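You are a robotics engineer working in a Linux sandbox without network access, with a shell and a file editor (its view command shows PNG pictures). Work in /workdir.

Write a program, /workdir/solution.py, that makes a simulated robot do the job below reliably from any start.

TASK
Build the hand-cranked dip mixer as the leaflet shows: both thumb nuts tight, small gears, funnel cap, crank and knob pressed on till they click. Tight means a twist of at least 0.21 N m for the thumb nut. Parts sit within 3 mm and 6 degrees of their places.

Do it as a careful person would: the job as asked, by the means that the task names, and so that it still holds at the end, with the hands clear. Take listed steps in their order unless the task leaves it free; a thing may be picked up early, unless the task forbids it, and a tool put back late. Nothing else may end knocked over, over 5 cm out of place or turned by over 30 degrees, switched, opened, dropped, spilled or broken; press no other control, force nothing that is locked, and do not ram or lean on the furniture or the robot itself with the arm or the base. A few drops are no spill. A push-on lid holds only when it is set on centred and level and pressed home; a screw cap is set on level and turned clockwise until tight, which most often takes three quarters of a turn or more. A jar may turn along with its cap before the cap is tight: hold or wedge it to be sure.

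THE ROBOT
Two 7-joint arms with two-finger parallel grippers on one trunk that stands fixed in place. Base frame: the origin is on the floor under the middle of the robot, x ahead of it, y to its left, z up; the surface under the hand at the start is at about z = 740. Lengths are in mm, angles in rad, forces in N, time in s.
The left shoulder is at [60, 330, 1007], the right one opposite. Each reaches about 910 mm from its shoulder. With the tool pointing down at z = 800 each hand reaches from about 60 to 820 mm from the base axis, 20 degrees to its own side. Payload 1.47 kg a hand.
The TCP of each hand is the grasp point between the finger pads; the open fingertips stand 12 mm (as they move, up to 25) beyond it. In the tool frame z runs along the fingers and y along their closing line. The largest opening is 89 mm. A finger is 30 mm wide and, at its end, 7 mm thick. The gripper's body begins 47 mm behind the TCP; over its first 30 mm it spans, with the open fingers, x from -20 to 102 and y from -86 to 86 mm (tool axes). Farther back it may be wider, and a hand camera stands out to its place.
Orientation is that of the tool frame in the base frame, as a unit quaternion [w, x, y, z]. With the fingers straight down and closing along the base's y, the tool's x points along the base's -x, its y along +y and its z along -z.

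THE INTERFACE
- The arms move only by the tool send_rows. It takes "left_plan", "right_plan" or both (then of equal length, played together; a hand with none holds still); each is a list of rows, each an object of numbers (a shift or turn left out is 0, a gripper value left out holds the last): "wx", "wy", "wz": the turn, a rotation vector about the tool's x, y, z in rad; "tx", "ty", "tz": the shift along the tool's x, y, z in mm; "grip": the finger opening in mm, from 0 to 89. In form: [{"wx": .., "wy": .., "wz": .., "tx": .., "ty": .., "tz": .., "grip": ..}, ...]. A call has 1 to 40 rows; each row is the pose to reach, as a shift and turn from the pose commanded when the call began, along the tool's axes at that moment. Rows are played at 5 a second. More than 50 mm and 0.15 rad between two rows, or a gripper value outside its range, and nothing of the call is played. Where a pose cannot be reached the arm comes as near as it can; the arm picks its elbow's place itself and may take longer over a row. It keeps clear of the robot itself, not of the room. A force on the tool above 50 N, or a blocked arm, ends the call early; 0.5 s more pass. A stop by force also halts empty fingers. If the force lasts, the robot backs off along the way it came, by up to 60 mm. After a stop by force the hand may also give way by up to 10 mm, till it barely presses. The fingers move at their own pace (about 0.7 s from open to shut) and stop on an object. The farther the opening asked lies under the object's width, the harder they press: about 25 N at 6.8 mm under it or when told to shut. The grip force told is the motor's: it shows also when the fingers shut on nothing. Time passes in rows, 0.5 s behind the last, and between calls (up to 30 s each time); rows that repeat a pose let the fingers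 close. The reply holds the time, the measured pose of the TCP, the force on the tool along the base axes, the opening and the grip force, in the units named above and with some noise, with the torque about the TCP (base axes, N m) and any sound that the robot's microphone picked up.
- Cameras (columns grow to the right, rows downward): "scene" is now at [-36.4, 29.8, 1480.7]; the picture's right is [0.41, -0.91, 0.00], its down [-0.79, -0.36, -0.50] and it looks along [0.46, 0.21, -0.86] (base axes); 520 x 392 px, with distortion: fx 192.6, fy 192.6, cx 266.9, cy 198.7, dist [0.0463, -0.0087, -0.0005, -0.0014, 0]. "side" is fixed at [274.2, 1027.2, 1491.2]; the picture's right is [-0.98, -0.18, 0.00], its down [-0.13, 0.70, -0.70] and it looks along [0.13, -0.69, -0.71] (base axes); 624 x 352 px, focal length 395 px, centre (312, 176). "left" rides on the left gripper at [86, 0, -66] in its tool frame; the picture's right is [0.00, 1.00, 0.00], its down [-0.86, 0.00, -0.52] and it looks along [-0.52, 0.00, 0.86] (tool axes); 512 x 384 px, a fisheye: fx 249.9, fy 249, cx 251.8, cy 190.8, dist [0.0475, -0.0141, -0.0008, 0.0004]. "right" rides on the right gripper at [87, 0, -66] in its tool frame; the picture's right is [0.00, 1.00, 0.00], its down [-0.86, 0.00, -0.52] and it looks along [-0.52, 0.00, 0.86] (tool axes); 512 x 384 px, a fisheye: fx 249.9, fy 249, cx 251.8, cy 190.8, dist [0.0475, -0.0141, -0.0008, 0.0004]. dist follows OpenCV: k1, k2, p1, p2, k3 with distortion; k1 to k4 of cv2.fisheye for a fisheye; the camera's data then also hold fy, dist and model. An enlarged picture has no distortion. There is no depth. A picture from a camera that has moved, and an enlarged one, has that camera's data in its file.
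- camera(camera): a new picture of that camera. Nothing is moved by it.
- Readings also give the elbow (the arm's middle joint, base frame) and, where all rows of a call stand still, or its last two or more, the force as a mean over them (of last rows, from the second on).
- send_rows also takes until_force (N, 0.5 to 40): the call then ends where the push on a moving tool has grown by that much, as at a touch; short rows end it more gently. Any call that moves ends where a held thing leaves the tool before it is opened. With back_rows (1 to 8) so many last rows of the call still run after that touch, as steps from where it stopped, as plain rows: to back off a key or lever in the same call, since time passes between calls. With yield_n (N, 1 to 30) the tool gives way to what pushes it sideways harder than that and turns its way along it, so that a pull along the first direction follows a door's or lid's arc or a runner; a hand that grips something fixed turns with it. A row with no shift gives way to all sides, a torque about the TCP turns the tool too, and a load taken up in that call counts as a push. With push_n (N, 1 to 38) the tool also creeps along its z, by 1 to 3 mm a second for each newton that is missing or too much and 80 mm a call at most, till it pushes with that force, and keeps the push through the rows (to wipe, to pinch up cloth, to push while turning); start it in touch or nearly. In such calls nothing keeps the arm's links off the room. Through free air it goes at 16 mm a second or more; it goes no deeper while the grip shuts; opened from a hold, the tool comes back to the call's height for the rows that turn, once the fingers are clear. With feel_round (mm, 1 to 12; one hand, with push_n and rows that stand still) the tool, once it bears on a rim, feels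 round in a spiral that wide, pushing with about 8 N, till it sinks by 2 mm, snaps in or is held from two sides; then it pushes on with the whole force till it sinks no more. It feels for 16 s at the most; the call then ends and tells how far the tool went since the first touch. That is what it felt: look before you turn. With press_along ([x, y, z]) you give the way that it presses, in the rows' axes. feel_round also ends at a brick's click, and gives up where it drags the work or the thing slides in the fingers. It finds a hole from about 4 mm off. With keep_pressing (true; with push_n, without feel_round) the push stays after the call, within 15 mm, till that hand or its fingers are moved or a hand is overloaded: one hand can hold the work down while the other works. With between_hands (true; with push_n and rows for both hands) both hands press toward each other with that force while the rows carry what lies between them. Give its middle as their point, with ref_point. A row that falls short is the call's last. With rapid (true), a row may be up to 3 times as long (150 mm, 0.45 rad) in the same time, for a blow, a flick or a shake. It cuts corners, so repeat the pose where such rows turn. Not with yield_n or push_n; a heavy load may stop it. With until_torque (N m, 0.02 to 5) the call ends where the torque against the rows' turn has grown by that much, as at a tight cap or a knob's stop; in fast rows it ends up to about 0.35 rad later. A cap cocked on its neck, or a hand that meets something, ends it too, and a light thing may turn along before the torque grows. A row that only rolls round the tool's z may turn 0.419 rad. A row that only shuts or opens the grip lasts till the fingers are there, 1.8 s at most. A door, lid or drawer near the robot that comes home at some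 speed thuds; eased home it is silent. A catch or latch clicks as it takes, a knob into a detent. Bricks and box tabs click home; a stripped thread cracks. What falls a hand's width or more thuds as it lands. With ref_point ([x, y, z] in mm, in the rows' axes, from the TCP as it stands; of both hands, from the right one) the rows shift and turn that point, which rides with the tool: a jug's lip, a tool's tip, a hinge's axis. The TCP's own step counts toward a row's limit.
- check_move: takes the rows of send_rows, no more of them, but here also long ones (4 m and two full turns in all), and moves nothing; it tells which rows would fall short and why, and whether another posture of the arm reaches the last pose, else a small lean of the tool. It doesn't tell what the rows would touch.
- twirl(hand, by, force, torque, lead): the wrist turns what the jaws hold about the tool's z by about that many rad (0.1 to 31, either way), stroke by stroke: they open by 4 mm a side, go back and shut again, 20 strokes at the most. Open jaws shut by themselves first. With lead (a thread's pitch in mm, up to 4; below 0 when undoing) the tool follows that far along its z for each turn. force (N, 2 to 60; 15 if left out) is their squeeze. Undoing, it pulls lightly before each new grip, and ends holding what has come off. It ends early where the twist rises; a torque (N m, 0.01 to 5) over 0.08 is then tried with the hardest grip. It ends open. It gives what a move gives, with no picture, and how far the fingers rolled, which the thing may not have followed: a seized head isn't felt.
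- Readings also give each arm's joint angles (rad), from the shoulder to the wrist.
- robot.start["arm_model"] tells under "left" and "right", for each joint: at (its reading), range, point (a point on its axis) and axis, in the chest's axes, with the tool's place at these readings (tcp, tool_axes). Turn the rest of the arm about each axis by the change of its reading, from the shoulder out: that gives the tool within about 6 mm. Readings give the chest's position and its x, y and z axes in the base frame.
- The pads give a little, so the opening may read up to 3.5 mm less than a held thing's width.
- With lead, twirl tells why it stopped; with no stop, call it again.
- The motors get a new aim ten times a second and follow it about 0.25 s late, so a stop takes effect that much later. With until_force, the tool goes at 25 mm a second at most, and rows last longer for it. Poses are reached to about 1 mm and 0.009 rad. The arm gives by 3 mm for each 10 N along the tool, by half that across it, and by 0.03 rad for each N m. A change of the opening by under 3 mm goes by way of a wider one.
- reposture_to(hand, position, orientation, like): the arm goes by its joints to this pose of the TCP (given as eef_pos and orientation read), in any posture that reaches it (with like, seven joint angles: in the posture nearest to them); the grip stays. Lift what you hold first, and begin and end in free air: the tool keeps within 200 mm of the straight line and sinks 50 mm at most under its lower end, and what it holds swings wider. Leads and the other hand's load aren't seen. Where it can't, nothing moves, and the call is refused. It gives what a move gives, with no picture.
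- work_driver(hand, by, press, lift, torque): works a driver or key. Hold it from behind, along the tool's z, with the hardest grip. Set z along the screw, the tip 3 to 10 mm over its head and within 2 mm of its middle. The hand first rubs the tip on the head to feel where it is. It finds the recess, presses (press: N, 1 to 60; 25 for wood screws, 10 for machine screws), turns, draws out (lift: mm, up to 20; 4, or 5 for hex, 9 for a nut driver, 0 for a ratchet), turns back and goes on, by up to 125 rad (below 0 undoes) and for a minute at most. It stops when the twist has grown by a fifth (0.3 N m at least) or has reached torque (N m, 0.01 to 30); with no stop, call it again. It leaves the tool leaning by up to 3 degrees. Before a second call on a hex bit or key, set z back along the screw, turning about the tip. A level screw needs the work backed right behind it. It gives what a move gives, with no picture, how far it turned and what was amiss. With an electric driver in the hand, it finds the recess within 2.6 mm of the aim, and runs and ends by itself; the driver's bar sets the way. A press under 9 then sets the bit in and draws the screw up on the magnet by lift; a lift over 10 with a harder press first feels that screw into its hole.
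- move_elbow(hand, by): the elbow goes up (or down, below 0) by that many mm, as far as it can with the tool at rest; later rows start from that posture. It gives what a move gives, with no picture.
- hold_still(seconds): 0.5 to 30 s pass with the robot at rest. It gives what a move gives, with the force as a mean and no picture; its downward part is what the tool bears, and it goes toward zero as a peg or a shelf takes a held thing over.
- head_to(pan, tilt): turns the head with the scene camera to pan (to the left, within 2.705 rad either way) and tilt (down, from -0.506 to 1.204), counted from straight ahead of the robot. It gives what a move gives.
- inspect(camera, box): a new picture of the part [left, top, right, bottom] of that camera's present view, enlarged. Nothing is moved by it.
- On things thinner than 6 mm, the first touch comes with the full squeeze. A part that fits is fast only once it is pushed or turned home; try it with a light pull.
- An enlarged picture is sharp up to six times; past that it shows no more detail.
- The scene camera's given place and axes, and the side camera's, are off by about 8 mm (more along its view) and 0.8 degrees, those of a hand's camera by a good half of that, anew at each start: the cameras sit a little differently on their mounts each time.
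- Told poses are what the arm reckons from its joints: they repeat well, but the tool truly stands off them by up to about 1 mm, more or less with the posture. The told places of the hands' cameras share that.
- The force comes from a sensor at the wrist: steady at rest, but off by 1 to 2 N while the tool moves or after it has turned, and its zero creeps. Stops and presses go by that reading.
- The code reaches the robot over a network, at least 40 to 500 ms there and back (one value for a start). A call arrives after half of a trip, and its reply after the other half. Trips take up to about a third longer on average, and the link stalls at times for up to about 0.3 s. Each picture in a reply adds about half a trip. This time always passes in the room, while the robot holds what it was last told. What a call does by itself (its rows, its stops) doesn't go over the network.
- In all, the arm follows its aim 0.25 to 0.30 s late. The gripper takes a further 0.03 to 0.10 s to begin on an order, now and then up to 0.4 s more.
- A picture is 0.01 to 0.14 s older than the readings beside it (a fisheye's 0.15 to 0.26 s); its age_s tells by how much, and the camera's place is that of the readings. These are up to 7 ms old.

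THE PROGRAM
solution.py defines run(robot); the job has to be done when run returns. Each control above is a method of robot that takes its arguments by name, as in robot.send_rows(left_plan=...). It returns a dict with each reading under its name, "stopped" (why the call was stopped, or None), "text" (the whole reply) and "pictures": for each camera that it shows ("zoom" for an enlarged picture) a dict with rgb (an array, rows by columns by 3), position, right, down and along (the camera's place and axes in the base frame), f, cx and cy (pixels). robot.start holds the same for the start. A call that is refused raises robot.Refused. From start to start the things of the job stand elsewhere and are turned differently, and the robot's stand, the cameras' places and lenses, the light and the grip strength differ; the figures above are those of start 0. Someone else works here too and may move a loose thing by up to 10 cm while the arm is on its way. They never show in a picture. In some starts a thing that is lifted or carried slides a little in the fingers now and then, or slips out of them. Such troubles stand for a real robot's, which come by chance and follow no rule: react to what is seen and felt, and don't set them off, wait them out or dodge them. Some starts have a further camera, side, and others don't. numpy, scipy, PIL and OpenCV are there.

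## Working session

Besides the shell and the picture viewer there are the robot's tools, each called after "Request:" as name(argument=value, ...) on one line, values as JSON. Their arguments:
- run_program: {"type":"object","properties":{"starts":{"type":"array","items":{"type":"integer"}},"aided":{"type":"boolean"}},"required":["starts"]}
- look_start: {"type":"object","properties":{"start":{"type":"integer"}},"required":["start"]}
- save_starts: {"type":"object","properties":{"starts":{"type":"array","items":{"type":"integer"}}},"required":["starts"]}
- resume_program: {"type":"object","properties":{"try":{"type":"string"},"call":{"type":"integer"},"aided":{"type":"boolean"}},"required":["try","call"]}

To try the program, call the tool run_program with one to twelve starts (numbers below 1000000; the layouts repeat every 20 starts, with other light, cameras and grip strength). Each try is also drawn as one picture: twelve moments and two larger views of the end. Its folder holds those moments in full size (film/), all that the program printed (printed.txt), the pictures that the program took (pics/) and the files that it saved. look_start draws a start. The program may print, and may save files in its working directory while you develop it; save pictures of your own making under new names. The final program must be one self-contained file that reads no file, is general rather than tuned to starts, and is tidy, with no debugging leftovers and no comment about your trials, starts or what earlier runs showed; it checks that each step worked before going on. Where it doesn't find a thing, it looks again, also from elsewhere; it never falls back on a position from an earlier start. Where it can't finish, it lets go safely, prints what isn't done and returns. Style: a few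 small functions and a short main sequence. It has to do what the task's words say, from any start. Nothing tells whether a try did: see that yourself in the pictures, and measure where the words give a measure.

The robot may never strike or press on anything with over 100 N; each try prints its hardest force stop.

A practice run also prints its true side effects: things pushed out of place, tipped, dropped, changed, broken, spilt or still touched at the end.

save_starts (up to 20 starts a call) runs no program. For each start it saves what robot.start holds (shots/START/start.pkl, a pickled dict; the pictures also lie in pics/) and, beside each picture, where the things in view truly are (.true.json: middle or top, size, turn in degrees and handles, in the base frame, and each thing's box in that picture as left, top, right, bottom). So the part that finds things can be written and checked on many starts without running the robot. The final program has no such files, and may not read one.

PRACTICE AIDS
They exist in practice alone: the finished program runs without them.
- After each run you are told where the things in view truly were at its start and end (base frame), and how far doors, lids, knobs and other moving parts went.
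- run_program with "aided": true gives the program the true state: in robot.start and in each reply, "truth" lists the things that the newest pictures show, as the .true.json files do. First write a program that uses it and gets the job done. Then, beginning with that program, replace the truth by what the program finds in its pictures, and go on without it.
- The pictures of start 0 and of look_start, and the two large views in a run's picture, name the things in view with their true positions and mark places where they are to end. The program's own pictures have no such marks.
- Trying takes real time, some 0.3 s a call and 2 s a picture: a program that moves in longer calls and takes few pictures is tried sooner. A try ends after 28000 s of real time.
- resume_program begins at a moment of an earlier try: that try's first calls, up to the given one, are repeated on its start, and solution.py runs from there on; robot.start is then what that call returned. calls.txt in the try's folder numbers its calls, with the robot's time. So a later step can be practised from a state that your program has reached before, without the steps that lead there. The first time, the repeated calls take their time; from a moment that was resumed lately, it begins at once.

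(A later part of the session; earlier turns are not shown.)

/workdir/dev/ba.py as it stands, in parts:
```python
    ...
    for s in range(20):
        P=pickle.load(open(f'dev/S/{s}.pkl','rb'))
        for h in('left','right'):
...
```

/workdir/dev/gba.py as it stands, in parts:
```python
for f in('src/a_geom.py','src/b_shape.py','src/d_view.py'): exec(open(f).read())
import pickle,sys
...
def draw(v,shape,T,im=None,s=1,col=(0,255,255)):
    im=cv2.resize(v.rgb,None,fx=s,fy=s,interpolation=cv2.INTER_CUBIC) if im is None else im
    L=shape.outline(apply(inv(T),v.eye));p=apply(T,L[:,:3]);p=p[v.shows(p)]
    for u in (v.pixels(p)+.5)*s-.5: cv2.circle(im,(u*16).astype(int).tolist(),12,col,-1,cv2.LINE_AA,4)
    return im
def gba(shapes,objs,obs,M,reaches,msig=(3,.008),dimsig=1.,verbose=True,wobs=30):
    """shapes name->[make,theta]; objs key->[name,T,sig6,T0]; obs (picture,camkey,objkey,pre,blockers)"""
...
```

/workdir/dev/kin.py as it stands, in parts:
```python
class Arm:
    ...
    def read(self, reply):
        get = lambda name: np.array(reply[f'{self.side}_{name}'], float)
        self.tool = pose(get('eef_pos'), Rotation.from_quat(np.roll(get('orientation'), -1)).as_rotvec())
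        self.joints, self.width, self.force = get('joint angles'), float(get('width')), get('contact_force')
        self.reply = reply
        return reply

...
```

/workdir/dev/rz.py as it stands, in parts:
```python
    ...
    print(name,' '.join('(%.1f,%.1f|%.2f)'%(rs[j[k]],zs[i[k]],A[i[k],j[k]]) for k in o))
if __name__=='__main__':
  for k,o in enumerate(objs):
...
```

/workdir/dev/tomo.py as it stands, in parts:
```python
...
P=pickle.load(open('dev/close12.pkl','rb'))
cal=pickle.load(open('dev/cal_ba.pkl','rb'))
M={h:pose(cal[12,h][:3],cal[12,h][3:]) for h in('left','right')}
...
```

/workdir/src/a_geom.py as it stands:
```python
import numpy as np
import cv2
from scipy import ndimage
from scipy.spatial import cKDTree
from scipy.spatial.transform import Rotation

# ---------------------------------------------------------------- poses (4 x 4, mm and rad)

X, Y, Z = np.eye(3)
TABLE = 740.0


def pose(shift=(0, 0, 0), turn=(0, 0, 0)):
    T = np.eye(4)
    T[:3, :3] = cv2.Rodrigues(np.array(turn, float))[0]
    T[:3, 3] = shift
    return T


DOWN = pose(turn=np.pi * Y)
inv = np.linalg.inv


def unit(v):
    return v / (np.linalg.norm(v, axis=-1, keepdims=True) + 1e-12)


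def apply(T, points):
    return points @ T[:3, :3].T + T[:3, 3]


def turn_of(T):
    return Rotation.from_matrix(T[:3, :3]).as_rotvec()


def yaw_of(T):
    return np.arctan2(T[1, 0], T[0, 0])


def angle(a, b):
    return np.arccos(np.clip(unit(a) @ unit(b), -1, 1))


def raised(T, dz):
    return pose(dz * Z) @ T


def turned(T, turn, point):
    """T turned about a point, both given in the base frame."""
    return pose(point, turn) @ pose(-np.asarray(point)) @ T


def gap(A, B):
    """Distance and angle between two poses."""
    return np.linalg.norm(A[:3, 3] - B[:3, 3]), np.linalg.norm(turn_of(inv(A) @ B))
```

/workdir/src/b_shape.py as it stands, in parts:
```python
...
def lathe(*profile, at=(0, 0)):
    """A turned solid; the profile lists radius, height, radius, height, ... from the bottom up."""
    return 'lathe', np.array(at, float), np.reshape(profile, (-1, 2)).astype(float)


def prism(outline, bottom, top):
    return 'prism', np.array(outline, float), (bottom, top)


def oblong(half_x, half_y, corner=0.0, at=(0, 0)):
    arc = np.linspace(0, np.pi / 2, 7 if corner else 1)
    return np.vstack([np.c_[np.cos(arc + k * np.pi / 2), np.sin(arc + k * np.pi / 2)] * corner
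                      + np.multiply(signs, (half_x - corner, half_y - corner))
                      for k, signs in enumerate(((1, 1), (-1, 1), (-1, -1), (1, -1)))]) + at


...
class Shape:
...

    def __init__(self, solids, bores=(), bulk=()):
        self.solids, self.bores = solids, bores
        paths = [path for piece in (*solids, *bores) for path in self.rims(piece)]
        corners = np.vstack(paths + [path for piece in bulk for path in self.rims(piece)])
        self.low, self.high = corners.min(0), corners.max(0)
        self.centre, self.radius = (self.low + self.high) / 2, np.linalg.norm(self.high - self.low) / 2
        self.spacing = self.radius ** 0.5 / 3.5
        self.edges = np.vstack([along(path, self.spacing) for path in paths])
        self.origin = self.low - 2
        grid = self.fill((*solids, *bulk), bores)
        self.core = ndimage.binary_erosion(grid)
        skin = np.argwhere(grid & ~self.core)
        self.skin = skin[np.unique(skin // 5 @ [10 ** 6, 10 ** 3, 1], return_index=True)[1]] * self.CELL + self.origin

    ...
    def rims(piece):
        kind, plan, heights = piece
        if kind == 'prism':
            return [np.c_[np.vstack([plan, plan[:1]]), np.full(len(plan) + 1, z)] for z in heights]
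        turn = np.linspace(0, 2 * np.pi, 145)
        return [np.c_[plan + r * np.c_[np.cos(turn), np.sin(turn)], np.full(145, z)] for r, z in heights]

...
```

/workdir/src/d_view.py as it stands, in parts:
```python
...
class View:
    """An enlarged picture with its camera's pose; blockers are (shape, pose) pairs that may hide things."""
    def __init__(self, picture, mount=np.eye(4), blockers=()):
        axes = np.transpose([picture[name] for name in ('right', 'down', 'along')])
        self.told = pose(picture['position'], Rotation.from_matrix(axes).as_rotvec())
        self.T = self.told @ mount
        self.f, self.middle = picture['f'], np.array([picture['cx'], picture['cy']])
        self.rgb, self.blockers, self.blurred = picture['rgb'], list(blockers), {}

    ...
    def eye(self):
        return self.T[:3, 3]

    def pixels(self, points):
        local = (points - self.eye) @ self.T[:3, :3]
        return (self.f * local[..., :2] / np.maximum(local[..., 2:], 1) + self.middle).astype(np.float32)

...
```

View /workdir/dev/o.png

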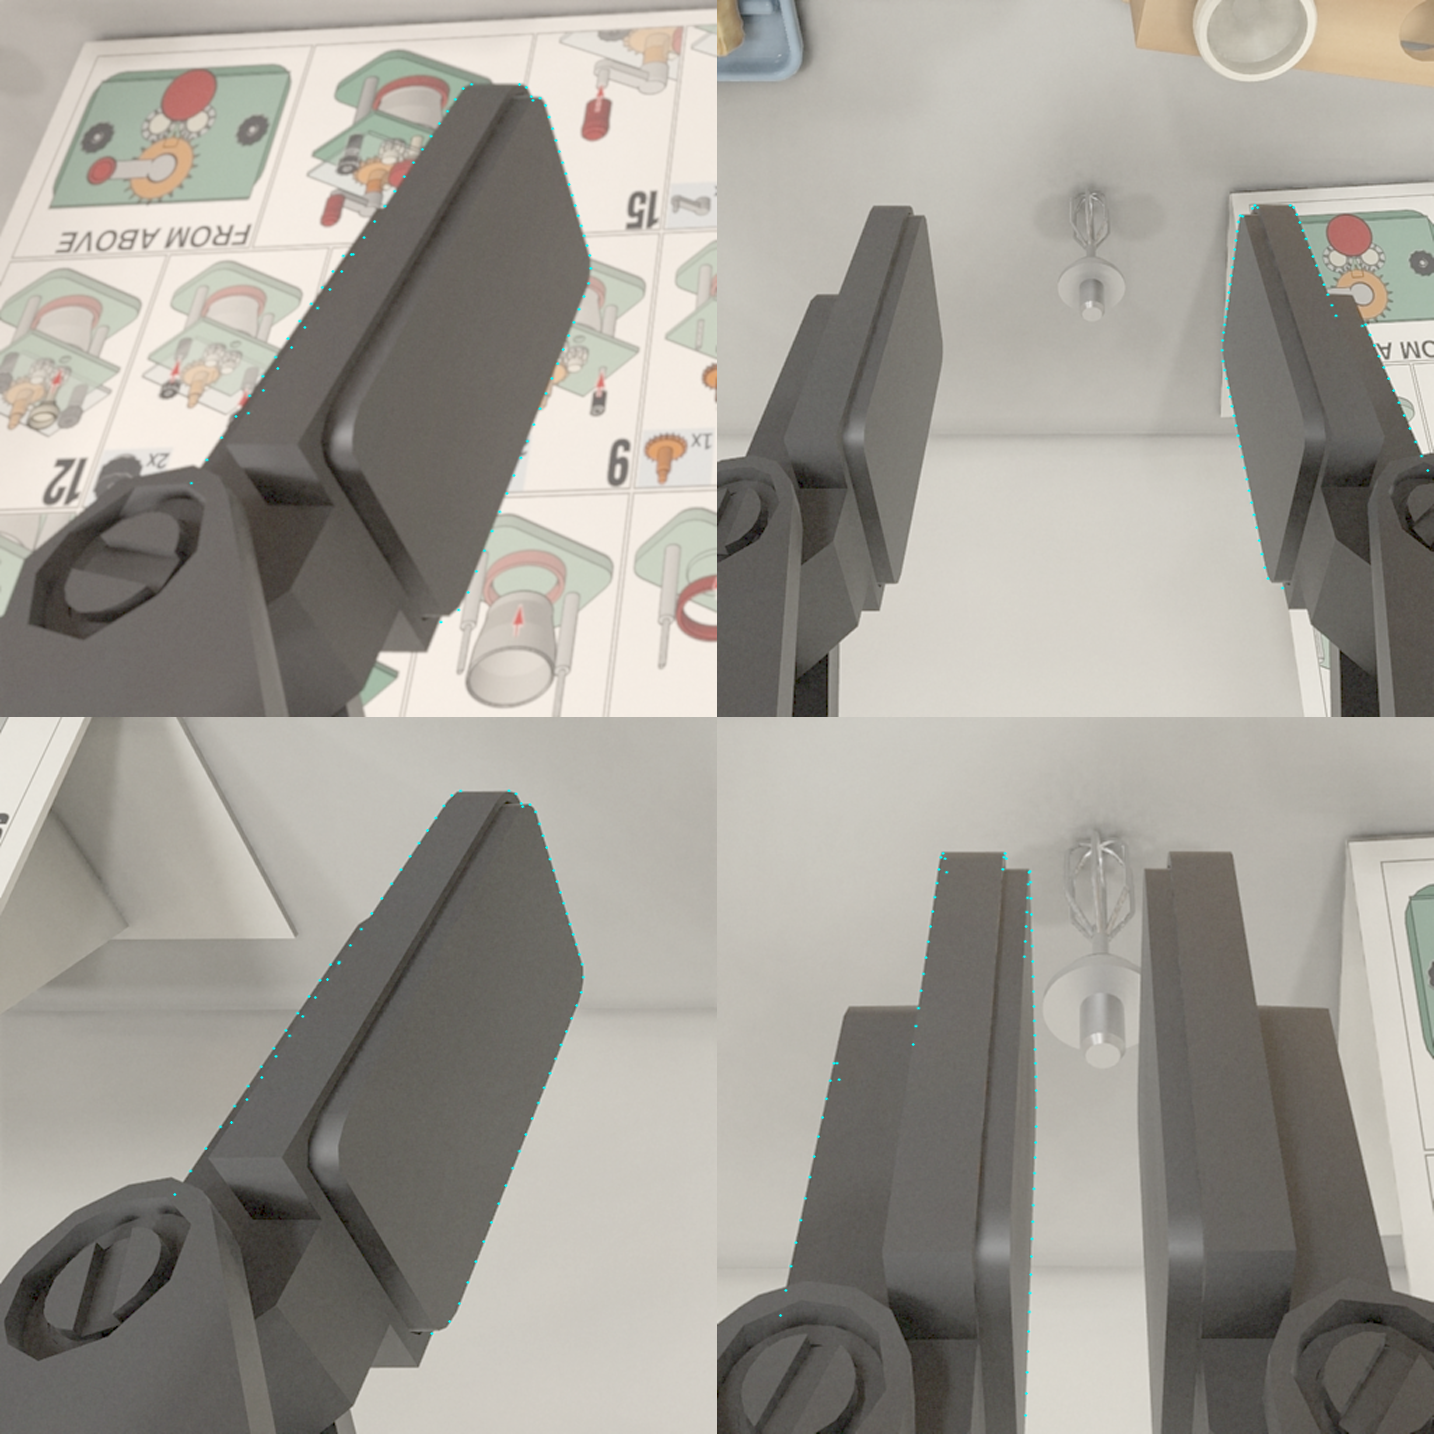

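```bash
cd /workdir && python3 - <<'EOF'
s=open('src/b_shape.py').read()
s=s.replace('''def oblong(''','''def wire(*points):
    return 'wire', np.array(points, float), None


def oblong(''')
s=s.replace('''        if kind == 'prism':
            return''','''        if kind == 'wire':
            return [plan]
        if kind == 'prism':
            return''')
open('src/b_shape.py','w').write(s)
EOF
cat > dev/fing.py <<'EOF'
exec(open('dev/gba.py').read())
def finger(px,p0,qx,qt,t1,bx,bt,b0,q1,p1):
    return [wire((-px,0,-5),(-px,0,-35)),wire((-11,0,-p0),(11,0,-p0)),wire((qx,qt,-5),(qx,qt,-15)),wire((14.8,2.5,-t1),(14.8,6.5,-t1)),
      wire((bx,bt,-16),(bx,bt,-38)),wire((7.3,10.5,-b0),(7.3,13.5,-b0)),wire((-15.9,2.5,-q1),(-15.9,5.5,-q1)),wire((13.8,.1,-p1),(13.8,1.8,-p1))],
def fpose(w,side):
    T=np.diag([1.,side,1,1]);T[:3,3]=0,side*w/2,np.sqrt(55**2-(w/2-9)**2)-30;return T
def mask(p):
    g=p['rgb'].mean(2);t=cv2.threshold(g.astype(np.uint8),0,255,cv2.THRESH_OTSU)[0]
    return dict(p,rgb=np.repeat((g>t*.8)[...,None],3,2).astype(np.uint8)*100)
_al=along
def along(p,s): return _al(p,min(s,np.linalg.norm(p[1]-p[0])/5.2)) if sys._getframe(1).f_code.co_name=='__init__' else _al(p,s)
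def load(s):
    out=[]
    for p in pickle.load(open(f'dev/S/{s}.pkl','rb')):
        if p['tag'][0]!='f':continue
        Ti=inv(pose(p['tcp'],Rotation.from_quat(np.roll(p['q'],-1)).as_rotvec()));out.append(dict(p,position=apply(Ti,np.array(p['position'])),**{k:Ti[:3,:3]@p[k] for k in('right','down','along')}))
    return out
if __name__=='__main__':
    cal=pickle.load(open('dev/cal_ba.pkl','rb'))
    obs=[];M={};objs={}
    for s in range(int(sys.argv[1])):
        for p in load(s):
            M[s,p['hand']]=np.eye(4);w0=int(p['tag'][1:3])
            for side in(-1,1):
                if p['tag'][3:]=='ab'[side<0]: continue
                T=fpose(w0,side);T0=pose(T[:3,3]);objs[w0,side]=['f',T0,[.001,.001,.3 if w0!=10 else .001,1e-5,1e-5,1e-5],T0];obs.append((p,(s,p['hand']),(w0,side),fpose(p['w'],side)@inv(T0),None))
    shapes=dict(f=[finger,np.array([14.64,1.19,15.9,7,1.1,7.8,14,9.3,42,2])])
    mo=[(mask(o[0]),*o[1:]) for o in obs];gba(shapes,objs,mo,M,[30,30,30,20,20,20,12,12,12,8,8,8,5,5,5],dimsig=.001,wobs=100,verbose=0);gba(shapes,objs,mo,M,[5,5,3,3,3,2,2,2],dimsig=1,wobs=100,verbose=0)
    B,C,ix=gba(shapes,objs,obs,M,[1.5,1.5,1.5,1,1,1,1,.7,.7,.7],dimsig=1.5,wobs=300)
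    print(shapes['f'][1]);print({k:o[1][:3,3]-o[3][:3,3] for k,o in objs.items()})
    for k in list(M)[:26:2]: print(k,M[k][:3,3],np.degrees(turn_of(M[k])),'| ba',cal[k][:3],np.degrees(cal[k][3:]))
    a=np.array([np.r_[M[k][:3,3],np.degrees(turn_of(M[k]))] for k in M]);b=np.array([np.r_[cal[k][:3],np.degrees(cal[k][3:])] for k in M]);print(a.mean(0),a.std(0),b.mean(0),b.std(0),(a-b).std(0));print(np.sqrt(np.diag(C)[ix['m',k]])*[1,1,1,57,57,57])
    pickle.dump((M,shapes['f'][1]),open('dev/fing.pkl','wb'))
    ims=[]
    for o in(obs[36],obs[7],obs[2],obs[10]):
        v=View(o[0],M[o[1]]);v.rgb=(255*(v.rgb/255.)**.45).astype(np.uint8);ims.append(draw(v,B['f'][0],o[3]@objs[o[2]][1],s=1.4))
    cv2.imwrite('dev/o.png',np.vstack([np.hstack(ims[:2]),np.hstack(ims[2:4])])[...,::-1])
EOF
time python3 dev/fing.py 20 | tail -22
```

```text
reach 1 rms 0.065 inl 0.64
reach 1 rms 0.064 inl 0.64
reach 0.7 rms 0.053 inl 0.55
reach 0.7 rms 0.053 inl 0.55
reach 0.7 rms 0.052 inl 0.56
[14.88  1.67 15.55  6.99  1.84  7.52 13.97 11.52 42.47  2.72]
{(89, -1): array([-0.  ,  0.  ,  0.08]), (89, 1): array([ 0. ,  0. , -0.2]), (45, -1): array([ 0.  , -0.  ,  0.03]), (45, 1): array([ 0.  ,  0.  , -0.09]), (10, -1): array([ 0., -0.,  0.]), (10, 1): array([-0.,  0., -0.])}
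(0, 'left') [-1.14  2.9   3.04] [ 0.25 -0.2  -0.01] | ba [ 1.02  3.39 -2.25] [-0.2  -0.33 -0.37]
(1, 'left') [-1.92 -3.03  0.27] [ 0.01 -0.1   0.22] | ba [-0.59 -4.04  0.52] [-0.34 -0.33  0.01]
(2, 'left') [ 2.4  -1.4   1.79] [-0.34  0.21  0.28] | ba [ 4.38 -4.84  2.23] [-0.44  0.31 -0.08]
(3, 'left') [  2.82   1.14 -11.2 ] [-0.34 -0.85 -1.8 ] | ba [ 5.82 -0.26  5.23] [-0.45  0.15 -0.19]
(4, 'left') [ 3.1  -5.05 -0.09] [-0.3   0.03  0.13] | ba [ 3.19 -3.55 -0.64] [ 0.16  0.23 -0.04]
(5, 'left') [ 3.04 -1.19  2.13] [-0.08  0.59 -0.24] | ba [ 5.47 -2.56  0.59] [-0.81  0.18 -0.69]
(6, 'left') [ 0.14  3.24 -3.75] [ 0.23 -0.4   0.16] | ba [ 0.3   2.92 -4.2 ] [ 0.04 -0.54  0.01]
(7, 'left') [-0.39  2.92  1.  ] [-0.37  0.06 -0.11] | ba [ 0.95  0.37 -0.01] [-0.65 -0.01 -0.15]
(8, 'left') [ 1.89  2.1  -1.03] [0.12 0.2  0.27] | ba [ 1.95  1.19 -0.95] [-0.1   0.01  0.12]
(9, 'left') [-1.83 -1.14  5.5 ] [ 0.2   0.32 -0.01] | ba [ 0.22 -2.58  7.96] [ 0.18  0.11 -0.05]
(10, 'left') [ 3.68 -2.38  8.64] [-0.21  0.11 -0.22] | ba [ 3.41 -4.04 10.33] [-0.29 -0.22 -0.18]
(11, 'left') [-1.43 -0.88  0.87] [ 0.42 -0.13 -0.5 ] | ba [ 0.59 -3.88 -0.07] [-0.19 -0.34 -0.82]
(12, 'left') [4.65 0.1  3.75] [0.01 0.22 0.39] | ba [ 2.6  -1.31  3.49] [-0.36  0.45  0.04]
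[-0.09  0.51  0.5   0.   -0.01  0.11] [2.95 2.55 4.98 0.3  0.28 0.4 ] [ 0.5  -0.24  0.66 -0.05 -0.01 -0.02] [3.17 3.14 4.99 0.3  0.27 0.31] [1.14 1.95 3.16 0.36 0.25 0.32]
[0.12 0.32 0.37 0.12 0.06 0.03]
real	1m46.459s
user	1m26.592s
sys	0m20.067s
```

```bash
cd /workdir
cat > dev/dims.py <<'EOF'
exec(open('dev/gba.py').read())
P=pickle.load(open('dev/close12.pkl','rb'))
M,T0=pickle.load(open('dev/j12.pkl','rb'))
F={}
def shape(*th):
    def d(f): F[f.__name__]=[f,np.array(th,float)];return f
    return d
@shape(95,62,22,4,12,39,14,18,10,96,4,3,144.5,146,-75,75,0,0,0,0)
def base(a,b,c,z0,z1,rb,zb0,zb1,rp,zp,rs,rt,zs,zt,x1,x2,y1,y2,bx,by): return [prism(oblong(a,b,c),z0,z1),lathe(rb,zb0,rb,zb1,at=(bx,by)),*[lathe(rp,zb0,rp,zp,rs,zp,rs,zs,rt,zt,at=q) for q in((x1,y1),(x2,y2))]],
@shape(47.6,14,40.3,12,42)
def ring(r,h,ri,hi,rc): return [lathe(r,0,r,h)],[lathe(ri,0,ri,hi,rc,h)]
@shape(37,39,14,50.5,50,51,69.5,50,71,35,4,48)
def bowl(r0,r1,z1,r2,z2,r3,z3,r4,z4,ri,zi,rt): return [lathe(r0,0,r1,z1,r2,z2,r3,z3,r4,z4)],[lathe(ri,zi,rt,z4)]
@shape(90,58,5,6,42,4.5,44,0,31,5,-76,76,-2,-2,12,-17.5,17.5,-10,-10,7.5,0,-37)
def deck(a,b,t,r,z1,rt,z2,ax,ay,rp,x1,x2,y1,y2,rw,w1,w2,v1,v2,rf,fx,fy): return [prism(oblong(a,b),0,t),lathe(r,t,r,z1,rt,z2,at=(ax,ay))],[lathe(r_,0,r_,t,at=q) for r_,q in((rp,(x1,y1)),(rp,(x2,y2)),(rw,(w1,v1)),(rw,(w2,v2)),(rf,(fx,fy)))]
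@shape(90,56,4,5,9,0,4,22,12,0,31,5,-76,76,0,0,7.5,0,-37)
def cover(a,b,t,tx,ty,cx,cy,h,r,ax,ay,rp,x1,x2,y1,y2,rf,fx,fy): return [prism(oblong(a,b),0,t),prism(oblong(tx,ty,1.5,(cx,cy)),t,h)],[lathe(r_,0,r_,t,at=q) for r_,q in((rp,(x1,y1)),(rp,(x2,y2)),(r,(ax,ay)),(rf,(fx,fy)))]
@shape(24.6,10.5,23.6,12)
def cap(r,z,r1,h): return [lathe(r,0,r,z,r1,h)],
@shape(10,17.8,9.3,19)
def small(r,z,r1,h): return [lathe(r,10,r,z,r1,h)],(),[lathe(15,0,15,9)]
@shape(26.5,8.8,11,39.6,9.3,41.5,6.9,53,5.3,56)
def drive(R,t,r,z1,r1,z2,r2,z3,r3,z4): return [lathe(R,t,r,t,r,z1,r1,z2,r2,z2,r2,z3,r3,z4)],(),[lathe(R,0,R,t)]
@shape(14.8,5,7.1)
def washer(r,h,ri): return [lathe(r,0,r,h)],[lathe(6.3,0,ri,h)]
@shape(11.5,58,15.6,71.5,74.5,5.9,89,4.4,91)
def whisk(rj,zj,R,z0,z1,r,z2,r1,z3): return [lathe(rj,zj,rj,z0,R,z0,R,z1,r,z1,r,z2,r1,z3)],
@shape(20.5,52,60.6,19.5,62,17,53,10,40)
def funnel(R,z0,z1,r1,z2,ri,zi,r0,zz): return [lathe(r0,zz,R,z0,R,z1,r1,z2)],[lathe(4,42,ri,zi,ri,z2)]
@shape(14,4,17,4)
def nut(r,z0,h,ri): return [lathe(r,z0,r,h)],[lathe(ri,0,ri,h)]
@shape(9.7,24,4.4,23,5.4)
def sleeve(r,h,ri,z,rc): return [lathe(r,0,r,h)],[lathe(ri,0,ri,z,rc,h)]
@shape(11,19,12.2,24,11.3,29.6,8,32.3)
def knob(r,z0,r1,z1,r2,z2,r3,z3): return [lathe(r,0,r,z0,r1,z1,r2,z2,r3,z3)],
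@shape(12,18.5,10.8,20,52,8,6,14,6.5,5,28,3.3,30,7,13.5)
def crank(r,z1,r1,z2,L,re,e0,e1,hw,rp,zp,rt,zt,a0,a1): return [lathe(r,0,r,z1,r1,z2),lathe(re,e0,re,e1,rp,e1,rp,zp,rt,zt,at=(L,0)),prism(oblong(L/2-8,hw,0,(L/2+2,0)),a0,a1)],
O=[('base',445,220,740,-90,range(8,14)),('ring',348,389,740,0,range(14,17)),('bowl',502,391,740,0,range(17,20)),('deck',404,548,754,-164,range(20,23)),('small',338,255,740,0,range(26,29)),('cap',266,272,740,0,range(29,32)),('drive',319,139,740,0,range(32,35)),
('washer',435,53,759,0,range(38,41)),('whisk',536,-218,740,0,range(41,44)),('funnel',535,-130,780,0,range(44,47)),('nut',455,-243,740,0,range(47,50)),('sleeve',310,-246,740,0,range(50,53)),('knob',249,-191,740,0,range(53,56)),('small',256,-97,740,0,range(56,59)),
('cover',627,564,754,-12,range(23,26)),('crank',552,134,740,-45,range(35,38))]
objs={};obs=[]
for k,o in enumerate(O):
    T=T0[k] if k<14 else pose(o[1:4],np.radians(o[4])*Z);sg=[3,3,.1,1e-4,1e-4,.05]
    if o[0]=='crank': T=T@pose([0,0,1.5],.13*Y);sg=[3,3,1,.01,.1,.1]
    Tp=T.copy()
    if o[0]!='crank': Tp[2,3]=o[3]
    objs[k]=[o[0],T,sg,Tp];obs+=[(P[i],P[i]['hand'],k,np.eye(4),None) for i in o[5]]
if __name__=='__main__':
    gba(F,objs,obs,M,[8,8,6,6],dimsig=.01,verbose=0)
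    gba({k:F[k] for k in('deck','cover','crank')},{k:objs[k] for k in(3,14,15)},[o for o in obs if o[2] in(3,14,15)],dict(M),[8,8,8,6,6,6,4,4,4],dimsig=2,msig=(100,1),verbose=0) if 0 else None
    B,C,ix=gba(F,objs,obs,M,[6,6,5,5,4,4,3,3,3,2,2,2,1.5,1.5,1.5,1,1,1,1],dimsig=1.5,verbose=0,wobs=100)
    import inspect
    for n,(f,th) in F.items(): print(n,' '.join('%s=%.1f'%a for a in zip(inspect.signature(f).parameters,th)))
    for k,o in objs.items(): print(o[0],o[1][:3,3]-O[k][1:4],np.degrees(turn_of(o[1])),end=';')
    for h in M: print(h,M[h][:3,3],np.degrees(turn_of(M[h])))
    pickle.dump((M,objs,{k:v[1] for k,v in F.items()}),open('dev/d12.pkl','wb'))
    ims=[cv2.resize(draw(View(P[i],M[P[i]['hand']]),B[objs[k][0]][0],objs[k][1])[::-1,::-1],(470,470),interpolation=cv2.INTER_AREA) for k,i in((0,10),(0,13),(3,21),(3,22),(14,24),(14,25),(15,35),(15,37),(2,19),(6,34),(8,43),(9,46))]
    cv2.imwrite('dev/o.png',np.vstack([np.hstack(ims[i:i+4]) for i in(0,4,8)])[...,::-1])
EOF
time python3 dev/dims.py
```

```text
base a=95.6 b=62.1 c=22.3 z0=4.1 z1=12.0 rb=38.6 zb0=14.3 zb1=20.1 rp=9.0 zp=96.0 rs=3.8 rt=3.1 zs=144.6 zt=145.8 x1=-72.6 x2=75.3 y1=-0.2 y2=0.5 bx=-0.4 by=0.1
ring r=48.0 h=13.7 ri=40.9 hi=11.4 rc=42.4
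bowl r0=37.9 r1=39.3 z1=13.9 r2=49.2 z2=50.0 r3=50.9 z3=70.4 r4=50.9 z4=70.4 ri=35.4 zi=5.1 rt=48.7
deck a=89.7 b=57.5 t=6.9 r=6.0 z1=42.0 rt=4.5 z2=44.0 ax=-0.1 ay=31.0 rp=5.0 x1=-76.0 x2=76.0 y1=-2.0 y2=-2.0 rw=11.7 w1=-17.6 w2=17.5 v1=-10.0 v2=-10.0 rf=7.5 fx=-0.1 fy=-37.0
cover a=90.3 b=56.0 t=4.5 tx=5.0 ty=9.0 cx=-0.1 cy=4.0 h=21.9 r=12.1 ax=-0.1 ay=31.0 rp=5.0 x1=-76.0 x2=76.0 y1=0.0 y2=-0.0 rf=7.6 fx=0.0 fy=-37.1
cap r=24.6 z=10.3 r1=24.6 h=10.3
small r=10.2 z=17.6 r1=9.4 h=18.8
drive R=26.5 t=9.1 r=11.0 z1=39.5 r1=9.4 z2=41.9 r2=7.0 z3=53.2 r3=5.2 z4=56.0
washer r=14.9 h=5.6 ri=7.2
whisk rj=11.0 zj=58.2 R=15.8 z0=71.4 z1=74.5 r=5.9 z2=88.9 r1=4.4 z3=91.2
funnel R=20.9 z0=51.6 z1=59.6 r1=19.9 z2=61.1 ri=17.3 zi=51.6 r0=10.2 zz=39.9
nut r=14.3 z0=4.6 h=17.2 ri=4.0
sleeve r=9.9 h=23.9 ri=4.5 z=22.4 rc=5.5
knob r=11.4 z0=18.8 r1=12.4 z1=24.5 r2=11.4 z2=29.7 r3=8.0 z3=32.7
crank r=11.8 z1=18.5 r1=11.9 z2=19.0 L=54.6 re=8.7 e0=6.0 e1=12.6 hw=6.6 rp=4.9 zp=28.9 rt=4.0 zt=30.1 a0=8.1 a1=15.5
base [ 0.5  -1.58  0.01] [  0.     0.   -89.97];ring [ 0.77 -0.12 -0.01] [   0.   -0. -104.];bowl [ 0.33 -0.09  0.  ] [ -0.    -0.   -16.22];deck [ 0.62 -0.57  0.01] [   0.      0.   -163.88];small [ 1.   -0.61 -0.05] [-0.    0.   20.24];cap [0.26 2.1  0.02] [ -0.    -0.   -14.42];drive [ 1.1  -1.39  0.  ] [-0.   -0.   -2.41];washer [0.11 0.49 0.02] [-0.   -0.   28.84];whisk [0.03 0.76 0.  ] [ -0.    -0.   -57.22];funnel [ 0.28  0.23 -0.01] [-0.  -0.  -0.4];nut [-0.27  0.23  0.01] [0.   0.   0.17];sleeve [ 0.31  0.3  -0.01] [ -0.    -0.   -34.18];knob [ 2.11  1.86 -0.05] [  0.     0.   141.45];small [0.26 0.84 0.05] [-0.   -0.   25.97];cover [ 0.58 -1.11  0.  ] [ -0.    -0.   -11.81];crank [-2.72 -0.55  2.23] [  3.62   5.17 -43.77];left [ 3.47 -1.18  4.65] [-0.17  0.3   0.03]
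right [-6.75 -0.41  0.25] [-0.15  0.14 -0.36]
real	0m43.841s
user	0m43.411s
sys	0m0.797s
```

View /workdir/dev/o.png

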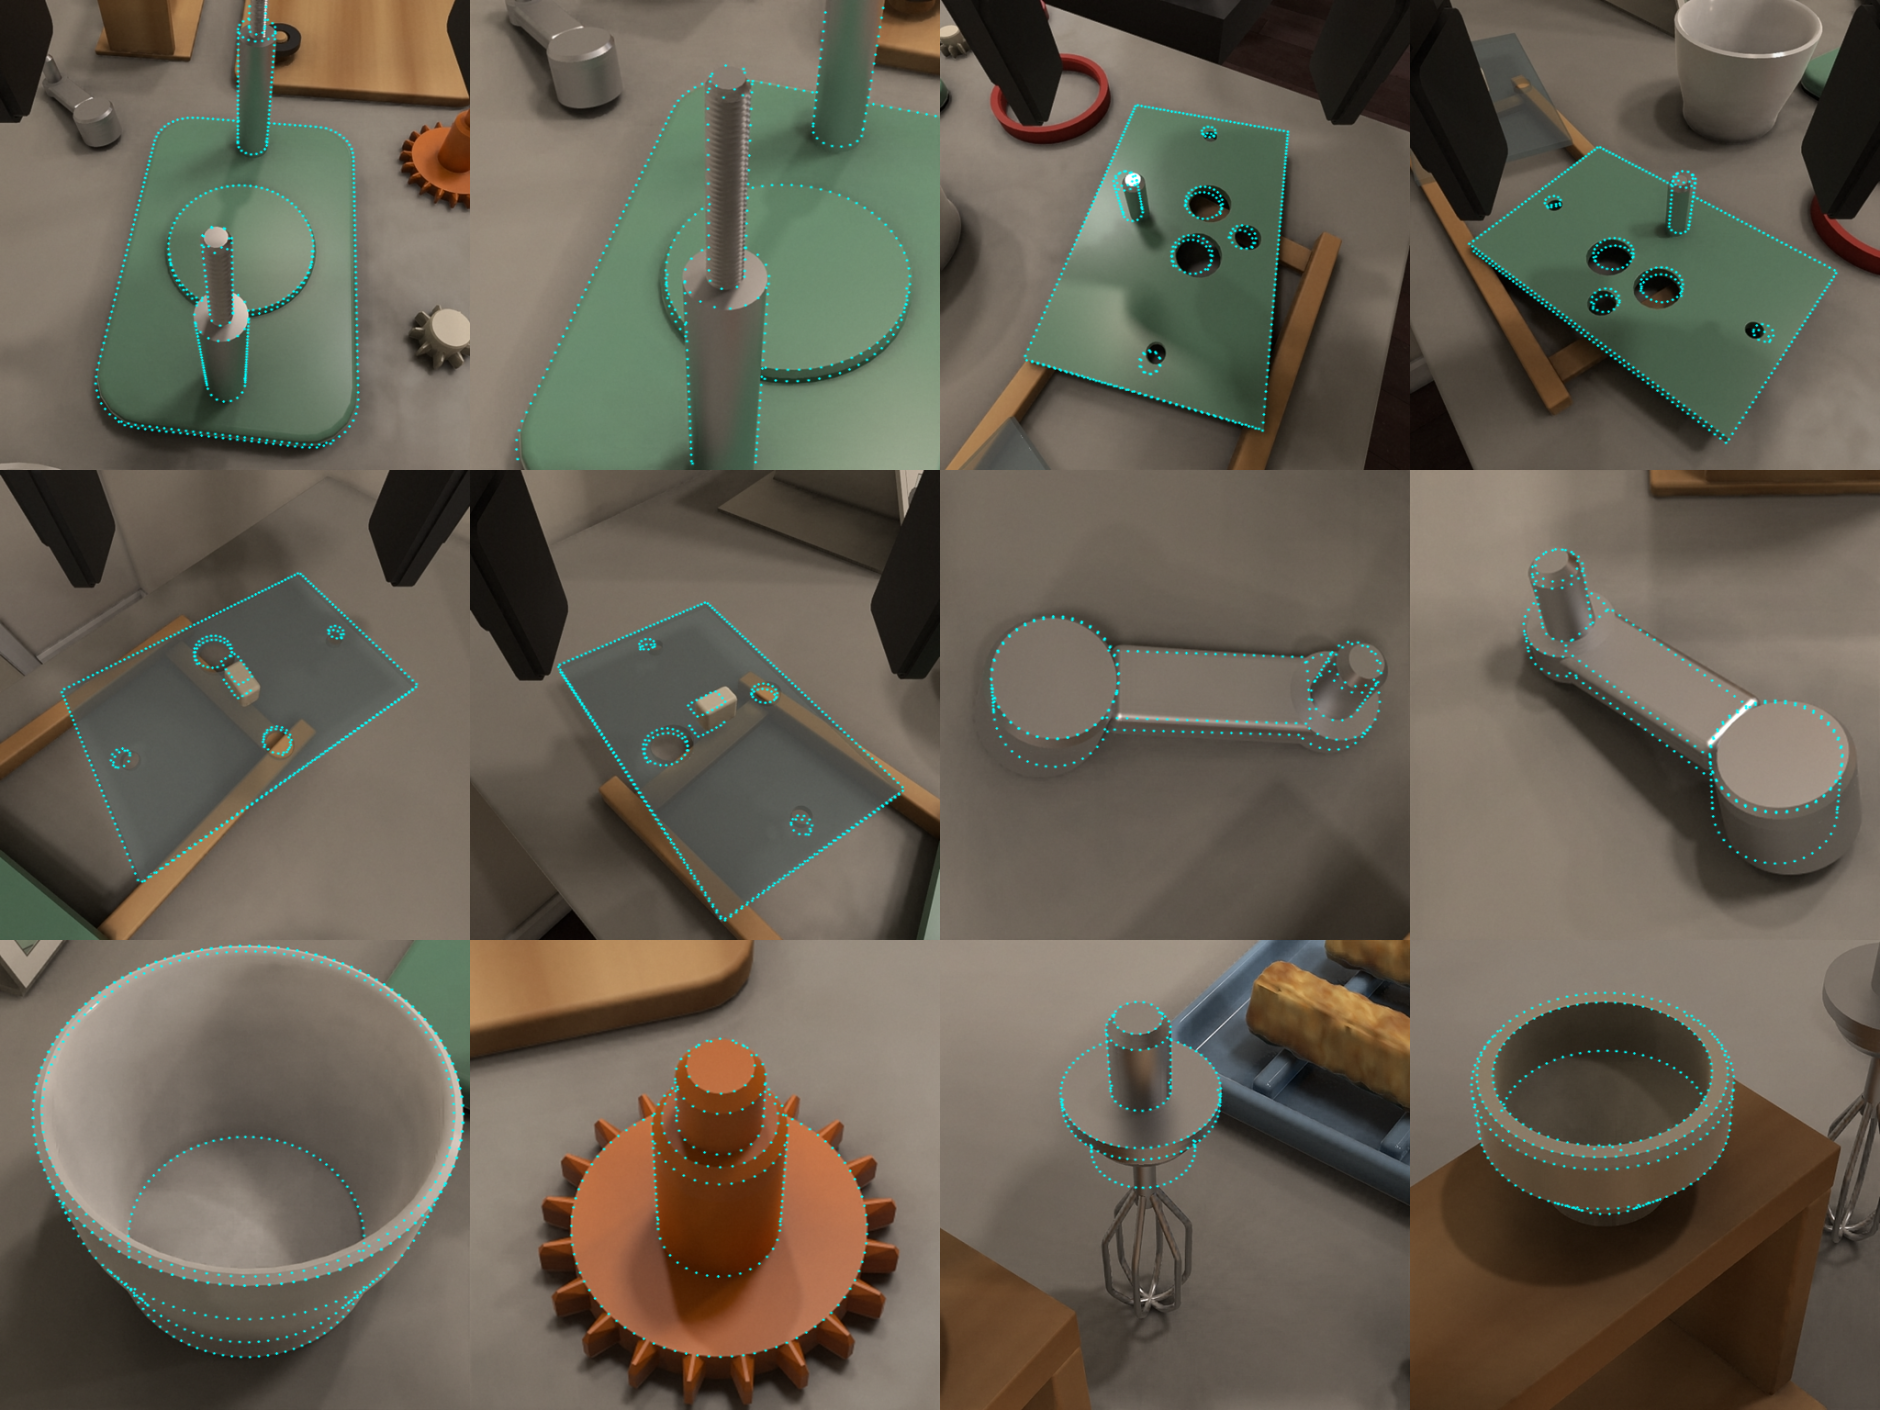

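```bash
cd /workdir && cat > dev/circ.py <<'EOF'
exec(open('dev/gba.py').read())
from scipy.optimize import differential_evolution as de
P=pickle.load(open('dev/close12.pkl','rb'))
M,objs,_=pickle.load(open('dev/d12.pkl','rb'))
G={}
def grad(i):
    if i not in G:
        v=View(P[i],M[P[i]['hand']]);g=cv2.GaussianBlur(v.rgb.astype(np.float32),None,.9);G[i]=v,cv2.Sobel(g,-1,1,0)/8,cv2.Sobel(g,-1,0,1)/8
    return G[i]
def strength(idx,p,t,c=6):
    out=0
    for i in idx:
        v,gx,gy=grad(i);u=v.pixels(p);d=unit(v.pixels(p+.3*t)-u);X_,Y_=cv2.remap(gx,u,None,1),cv2.remap(gy,u,None,1)
        s=np.maximum(0,np.linalg.norm(X_*d[...,1:]-Y_*d[...,:1],axis=-1)-np.linalg.norm(X_*d[...,:1]+Y_*d[...,1:],axis=-1));out=out+(s/(s+c)).mean(-1)
    return out/len(idx)
a=np.linspace(0,2*np.pi,72,endpoint=False);U=np.c_[np.cos(a),np.sin(a),0*a];V=np.c_[-np.sin(a),np.cos(a),0*a]
def circle(name,idx,T,c,rng=(5,5,3,2)):
    f=lambda x:-strength(idx,apply(T,x[:3].T[:,None]+x[3][:,None,None]*U),V@T[:3,:3].T)
    r=de(f,[(a-b,a+b) for a,b in zip(c,rng)],vectorized=True,updating='deferred',popsize=60,maxiter=80,tol=1e-4,polish=False,seed=0);print(name,r.x,'%.2f'%-r.fun);return r.x
def line(name,idx,T,axis,half,c,rng=(2,4)):
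    s=np.linspace(-half,half,60)[:,None]*np.eye(3)[axis];o=np.eye(3)[1-axis]
    f=lambda x:-strength(idx,apply(T,s+(x[0][:,None]*o+x[1][:,None]*Z+x[2][:,None]*0)[:,None]+x[2][:,None,None]*s[:,axis:axis+1]*o),T[:3,axis])
    r=de(f,[(a-b,a+b) for a,b in zip(c,rng)]+[(-.02,.02)],vectorized=True,updating='deferred',popsize=40,maxiter=60,tol=1e-4,polish=False,seed=0);print(name,r.x*[1,1,57],'%.2f'%-r.fun)
if __name__=='__main__':
    T=objs[3][1];I=range(20,23)
    for n,c in dict(p1=(-73,0,6,5),p2=(73,0,6,5),w1=(-17.5,-10,6,13),w2=(17.5,-10,6,13),f=(0,-37,6,7.5),top=(0,30,44,4.5)).items(): circle('deck '+n,I,T,c)
    for ax,h,c in((0,80,58),(0,80,-58),(1,50,90),(1,50,-90)): line('deck side',I,T,ax,h,(c,6))
    T=objs[14][1];I=range(23,26)
    for n,c in dict(p1=(-73,0,4,5),p2=(73,0,4,5),s=(0,28,4,12),f=(0,-37,4,8)).items(): circle('cover '+n,I,T,c)
    for ax,h,c in((0,80,56),(0,80,-56),(1,50,90),(1,50,-90)): line('cover side',I,T,ax,h,(c,4))
    for ax,h,c in((0,3,9),(0,3,-9),(1,5,5),(1,5,-5)): line('tab',I,T,ax,h,(c,21),(4,2))
    T=objs[0][1]
    circle('boss',range(8,11),T,(0,0,18,38.5),(3,3,3,2))
    circle('shoulder',range(11,14),T,(-73,0,96,9));circle('stud top',range(11,14),T,(-73,0,146,3),(4,4,3,1));circle('foot',range(8,14),T,(-73,0,14,9))
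    circle('shoulder',range(8,11),T,(73,0,96,9));circle('foot',range(8,11),T,(73,0,14,9))
    for ax,h,c in((0,70,62),(0,70,-62),(1,35,95),(1,35,-95)): line('base side',range(8,11),T,ax,h,(c,7),(3,7))
EOF
time python3 dev/circ.py
```

```text
deck p1 [-71.83  -3.95   7.68   4.66] 0.85
deck p2 [71.51 -3.69  6.95  4.69] 0.83
deck w1 [-17.57 -13.76   7.44  13.09] 0.80
deck w2 [ 17.27 -13.68   7.18  13.12] 0.81
deck f [ -0.19 -39.67   7.3    7.65] 0.82
deck top [-0.14 26.69 44.54  3.84] 0.68
deck side [57.95  6.68 -0.03] 0.56
deck side [-57.61   6.95   0.16] 0.71
deck side [89.51  6.39 -0.1 ] 0.53
deck side [-89.63   7.97  -0.05] 0.65
cover p1 [-72.26  -3.93   4.36   4.91] 0.43
cover p2 [71.27 -4.08  4.97  4.82] 0.37
cover s [-0.19 26.76  4.47 11.85] 0.42
cover f [ -0.21 -39.71   2.6    7.02] 0.49
cover side [56.29  3.87  0.24] 0.37
cover side [-56.32   3.83  -0.05] 0.56
cover side [88.2   6.71  0.08] 0.60
cover side [-90.58   2.81   0.16] 0.51
tab [ 7.38 20.68  0.64] 0.82
tab [-12.76  20.29  -1.03] 0.79
tab [ 5.11 21.37  1.08] 0.81
tab [-6.24 20.96  0.14] 0.80
boss [-0.74  0.18 20.49 38.44] 0.60
shoulder [-72.91  -0.1   96.27   9.08] 0.39
stud top [-73.27  -0.2  146.21   2.92] 0.40
foot [-73.77   0.55  15.44  10.  ] 0.19
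shoulder [70.94  0.03 95.97  9.04] 0.56
foot [70.42  0.96 14.89  9.71] 0.32
base side [62.76  9.84 -0.11] 0.56
base side [-62.06  11.01   0.08] 0.52
base side [93.6  13.91 -0.27] 0.44
base side [-96.51  11.1    0.17] 0.45
real	0m16.031s
user	0m15.920s
sys	0m0.185s
```

```bash
cd /workdir && cat > dev/circ2.py <<'EOF'
exec(open('dev/circ.py').read().split("if __name__")[0])
T=pose([552,134,740],np.radians(-44)*Z);I=range(35,38)
def circ5(name,c,rng):
    def f(x):
        R=Rotation.from_rotvec(np.c_[x[4],x[5],0*x[4]]).as_matrix()
        return -strength(I,apply(T,x[:3].T[:,None]+x[3][:,None,None]*np.einsum('kij,nj->kni',R,U)),np.einsum('kij,nj->kni',R,V)@T[:3,:3].T,3)
    r=de(f,[(a-b,a+b) for a,b in zip(c,rng)],vectorized=True,updating='deferred',popsize=50,maxiter=120,tol=1e-4,polish=False,seed=0);print(name,r.x*[1,1,1,1,57,57],'%.2f'%-r.fun);return r.x
a=circ5('hub top',(0,0,21,11.5,0,.1),(5,5,4,1.5,.1,.2));b=circ5('pin top',(55,0,23,3.5,0,.15),(6,6,8,1,.1,.1));c=circ5('end',(53,0,8,8.5,0,.15),(6,6,6,1.5,.1,.1))
ims=[]
for i in I:
    v=grad(i)[0];im=cv2.resize(cv2.normalize(v.rgb,None,-100,500,cv2.NORM_MINMAX),None,fx=1.2,fy=1.2)
    for x in(a,b,c):
        for u in (v.pixels(apply(T@pose(x[:3],[x[4],x[5],0]),x[3]*U[::3]))+.5)*1.2-.5: cv2.circle(im,u.round().astype(int).tolist(),1,(0,255,255),-1)
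    ims.append(im[::-1,::-1])
cv2.imwrite('dev/o.png',np.hstack(ims)[...,::-1])
EOF
python3 dev/circ2.py
```

```text
hub top [-0.08 -3.45 21.64 11.82  0.43 12.06] 0.74
pin top [57.73 -2.48 26.92  3.39 -1.51 11.4 ] 0.58
end [53.66 -2.61  9.43  9.03 -1.8  14.23] 0.43
```

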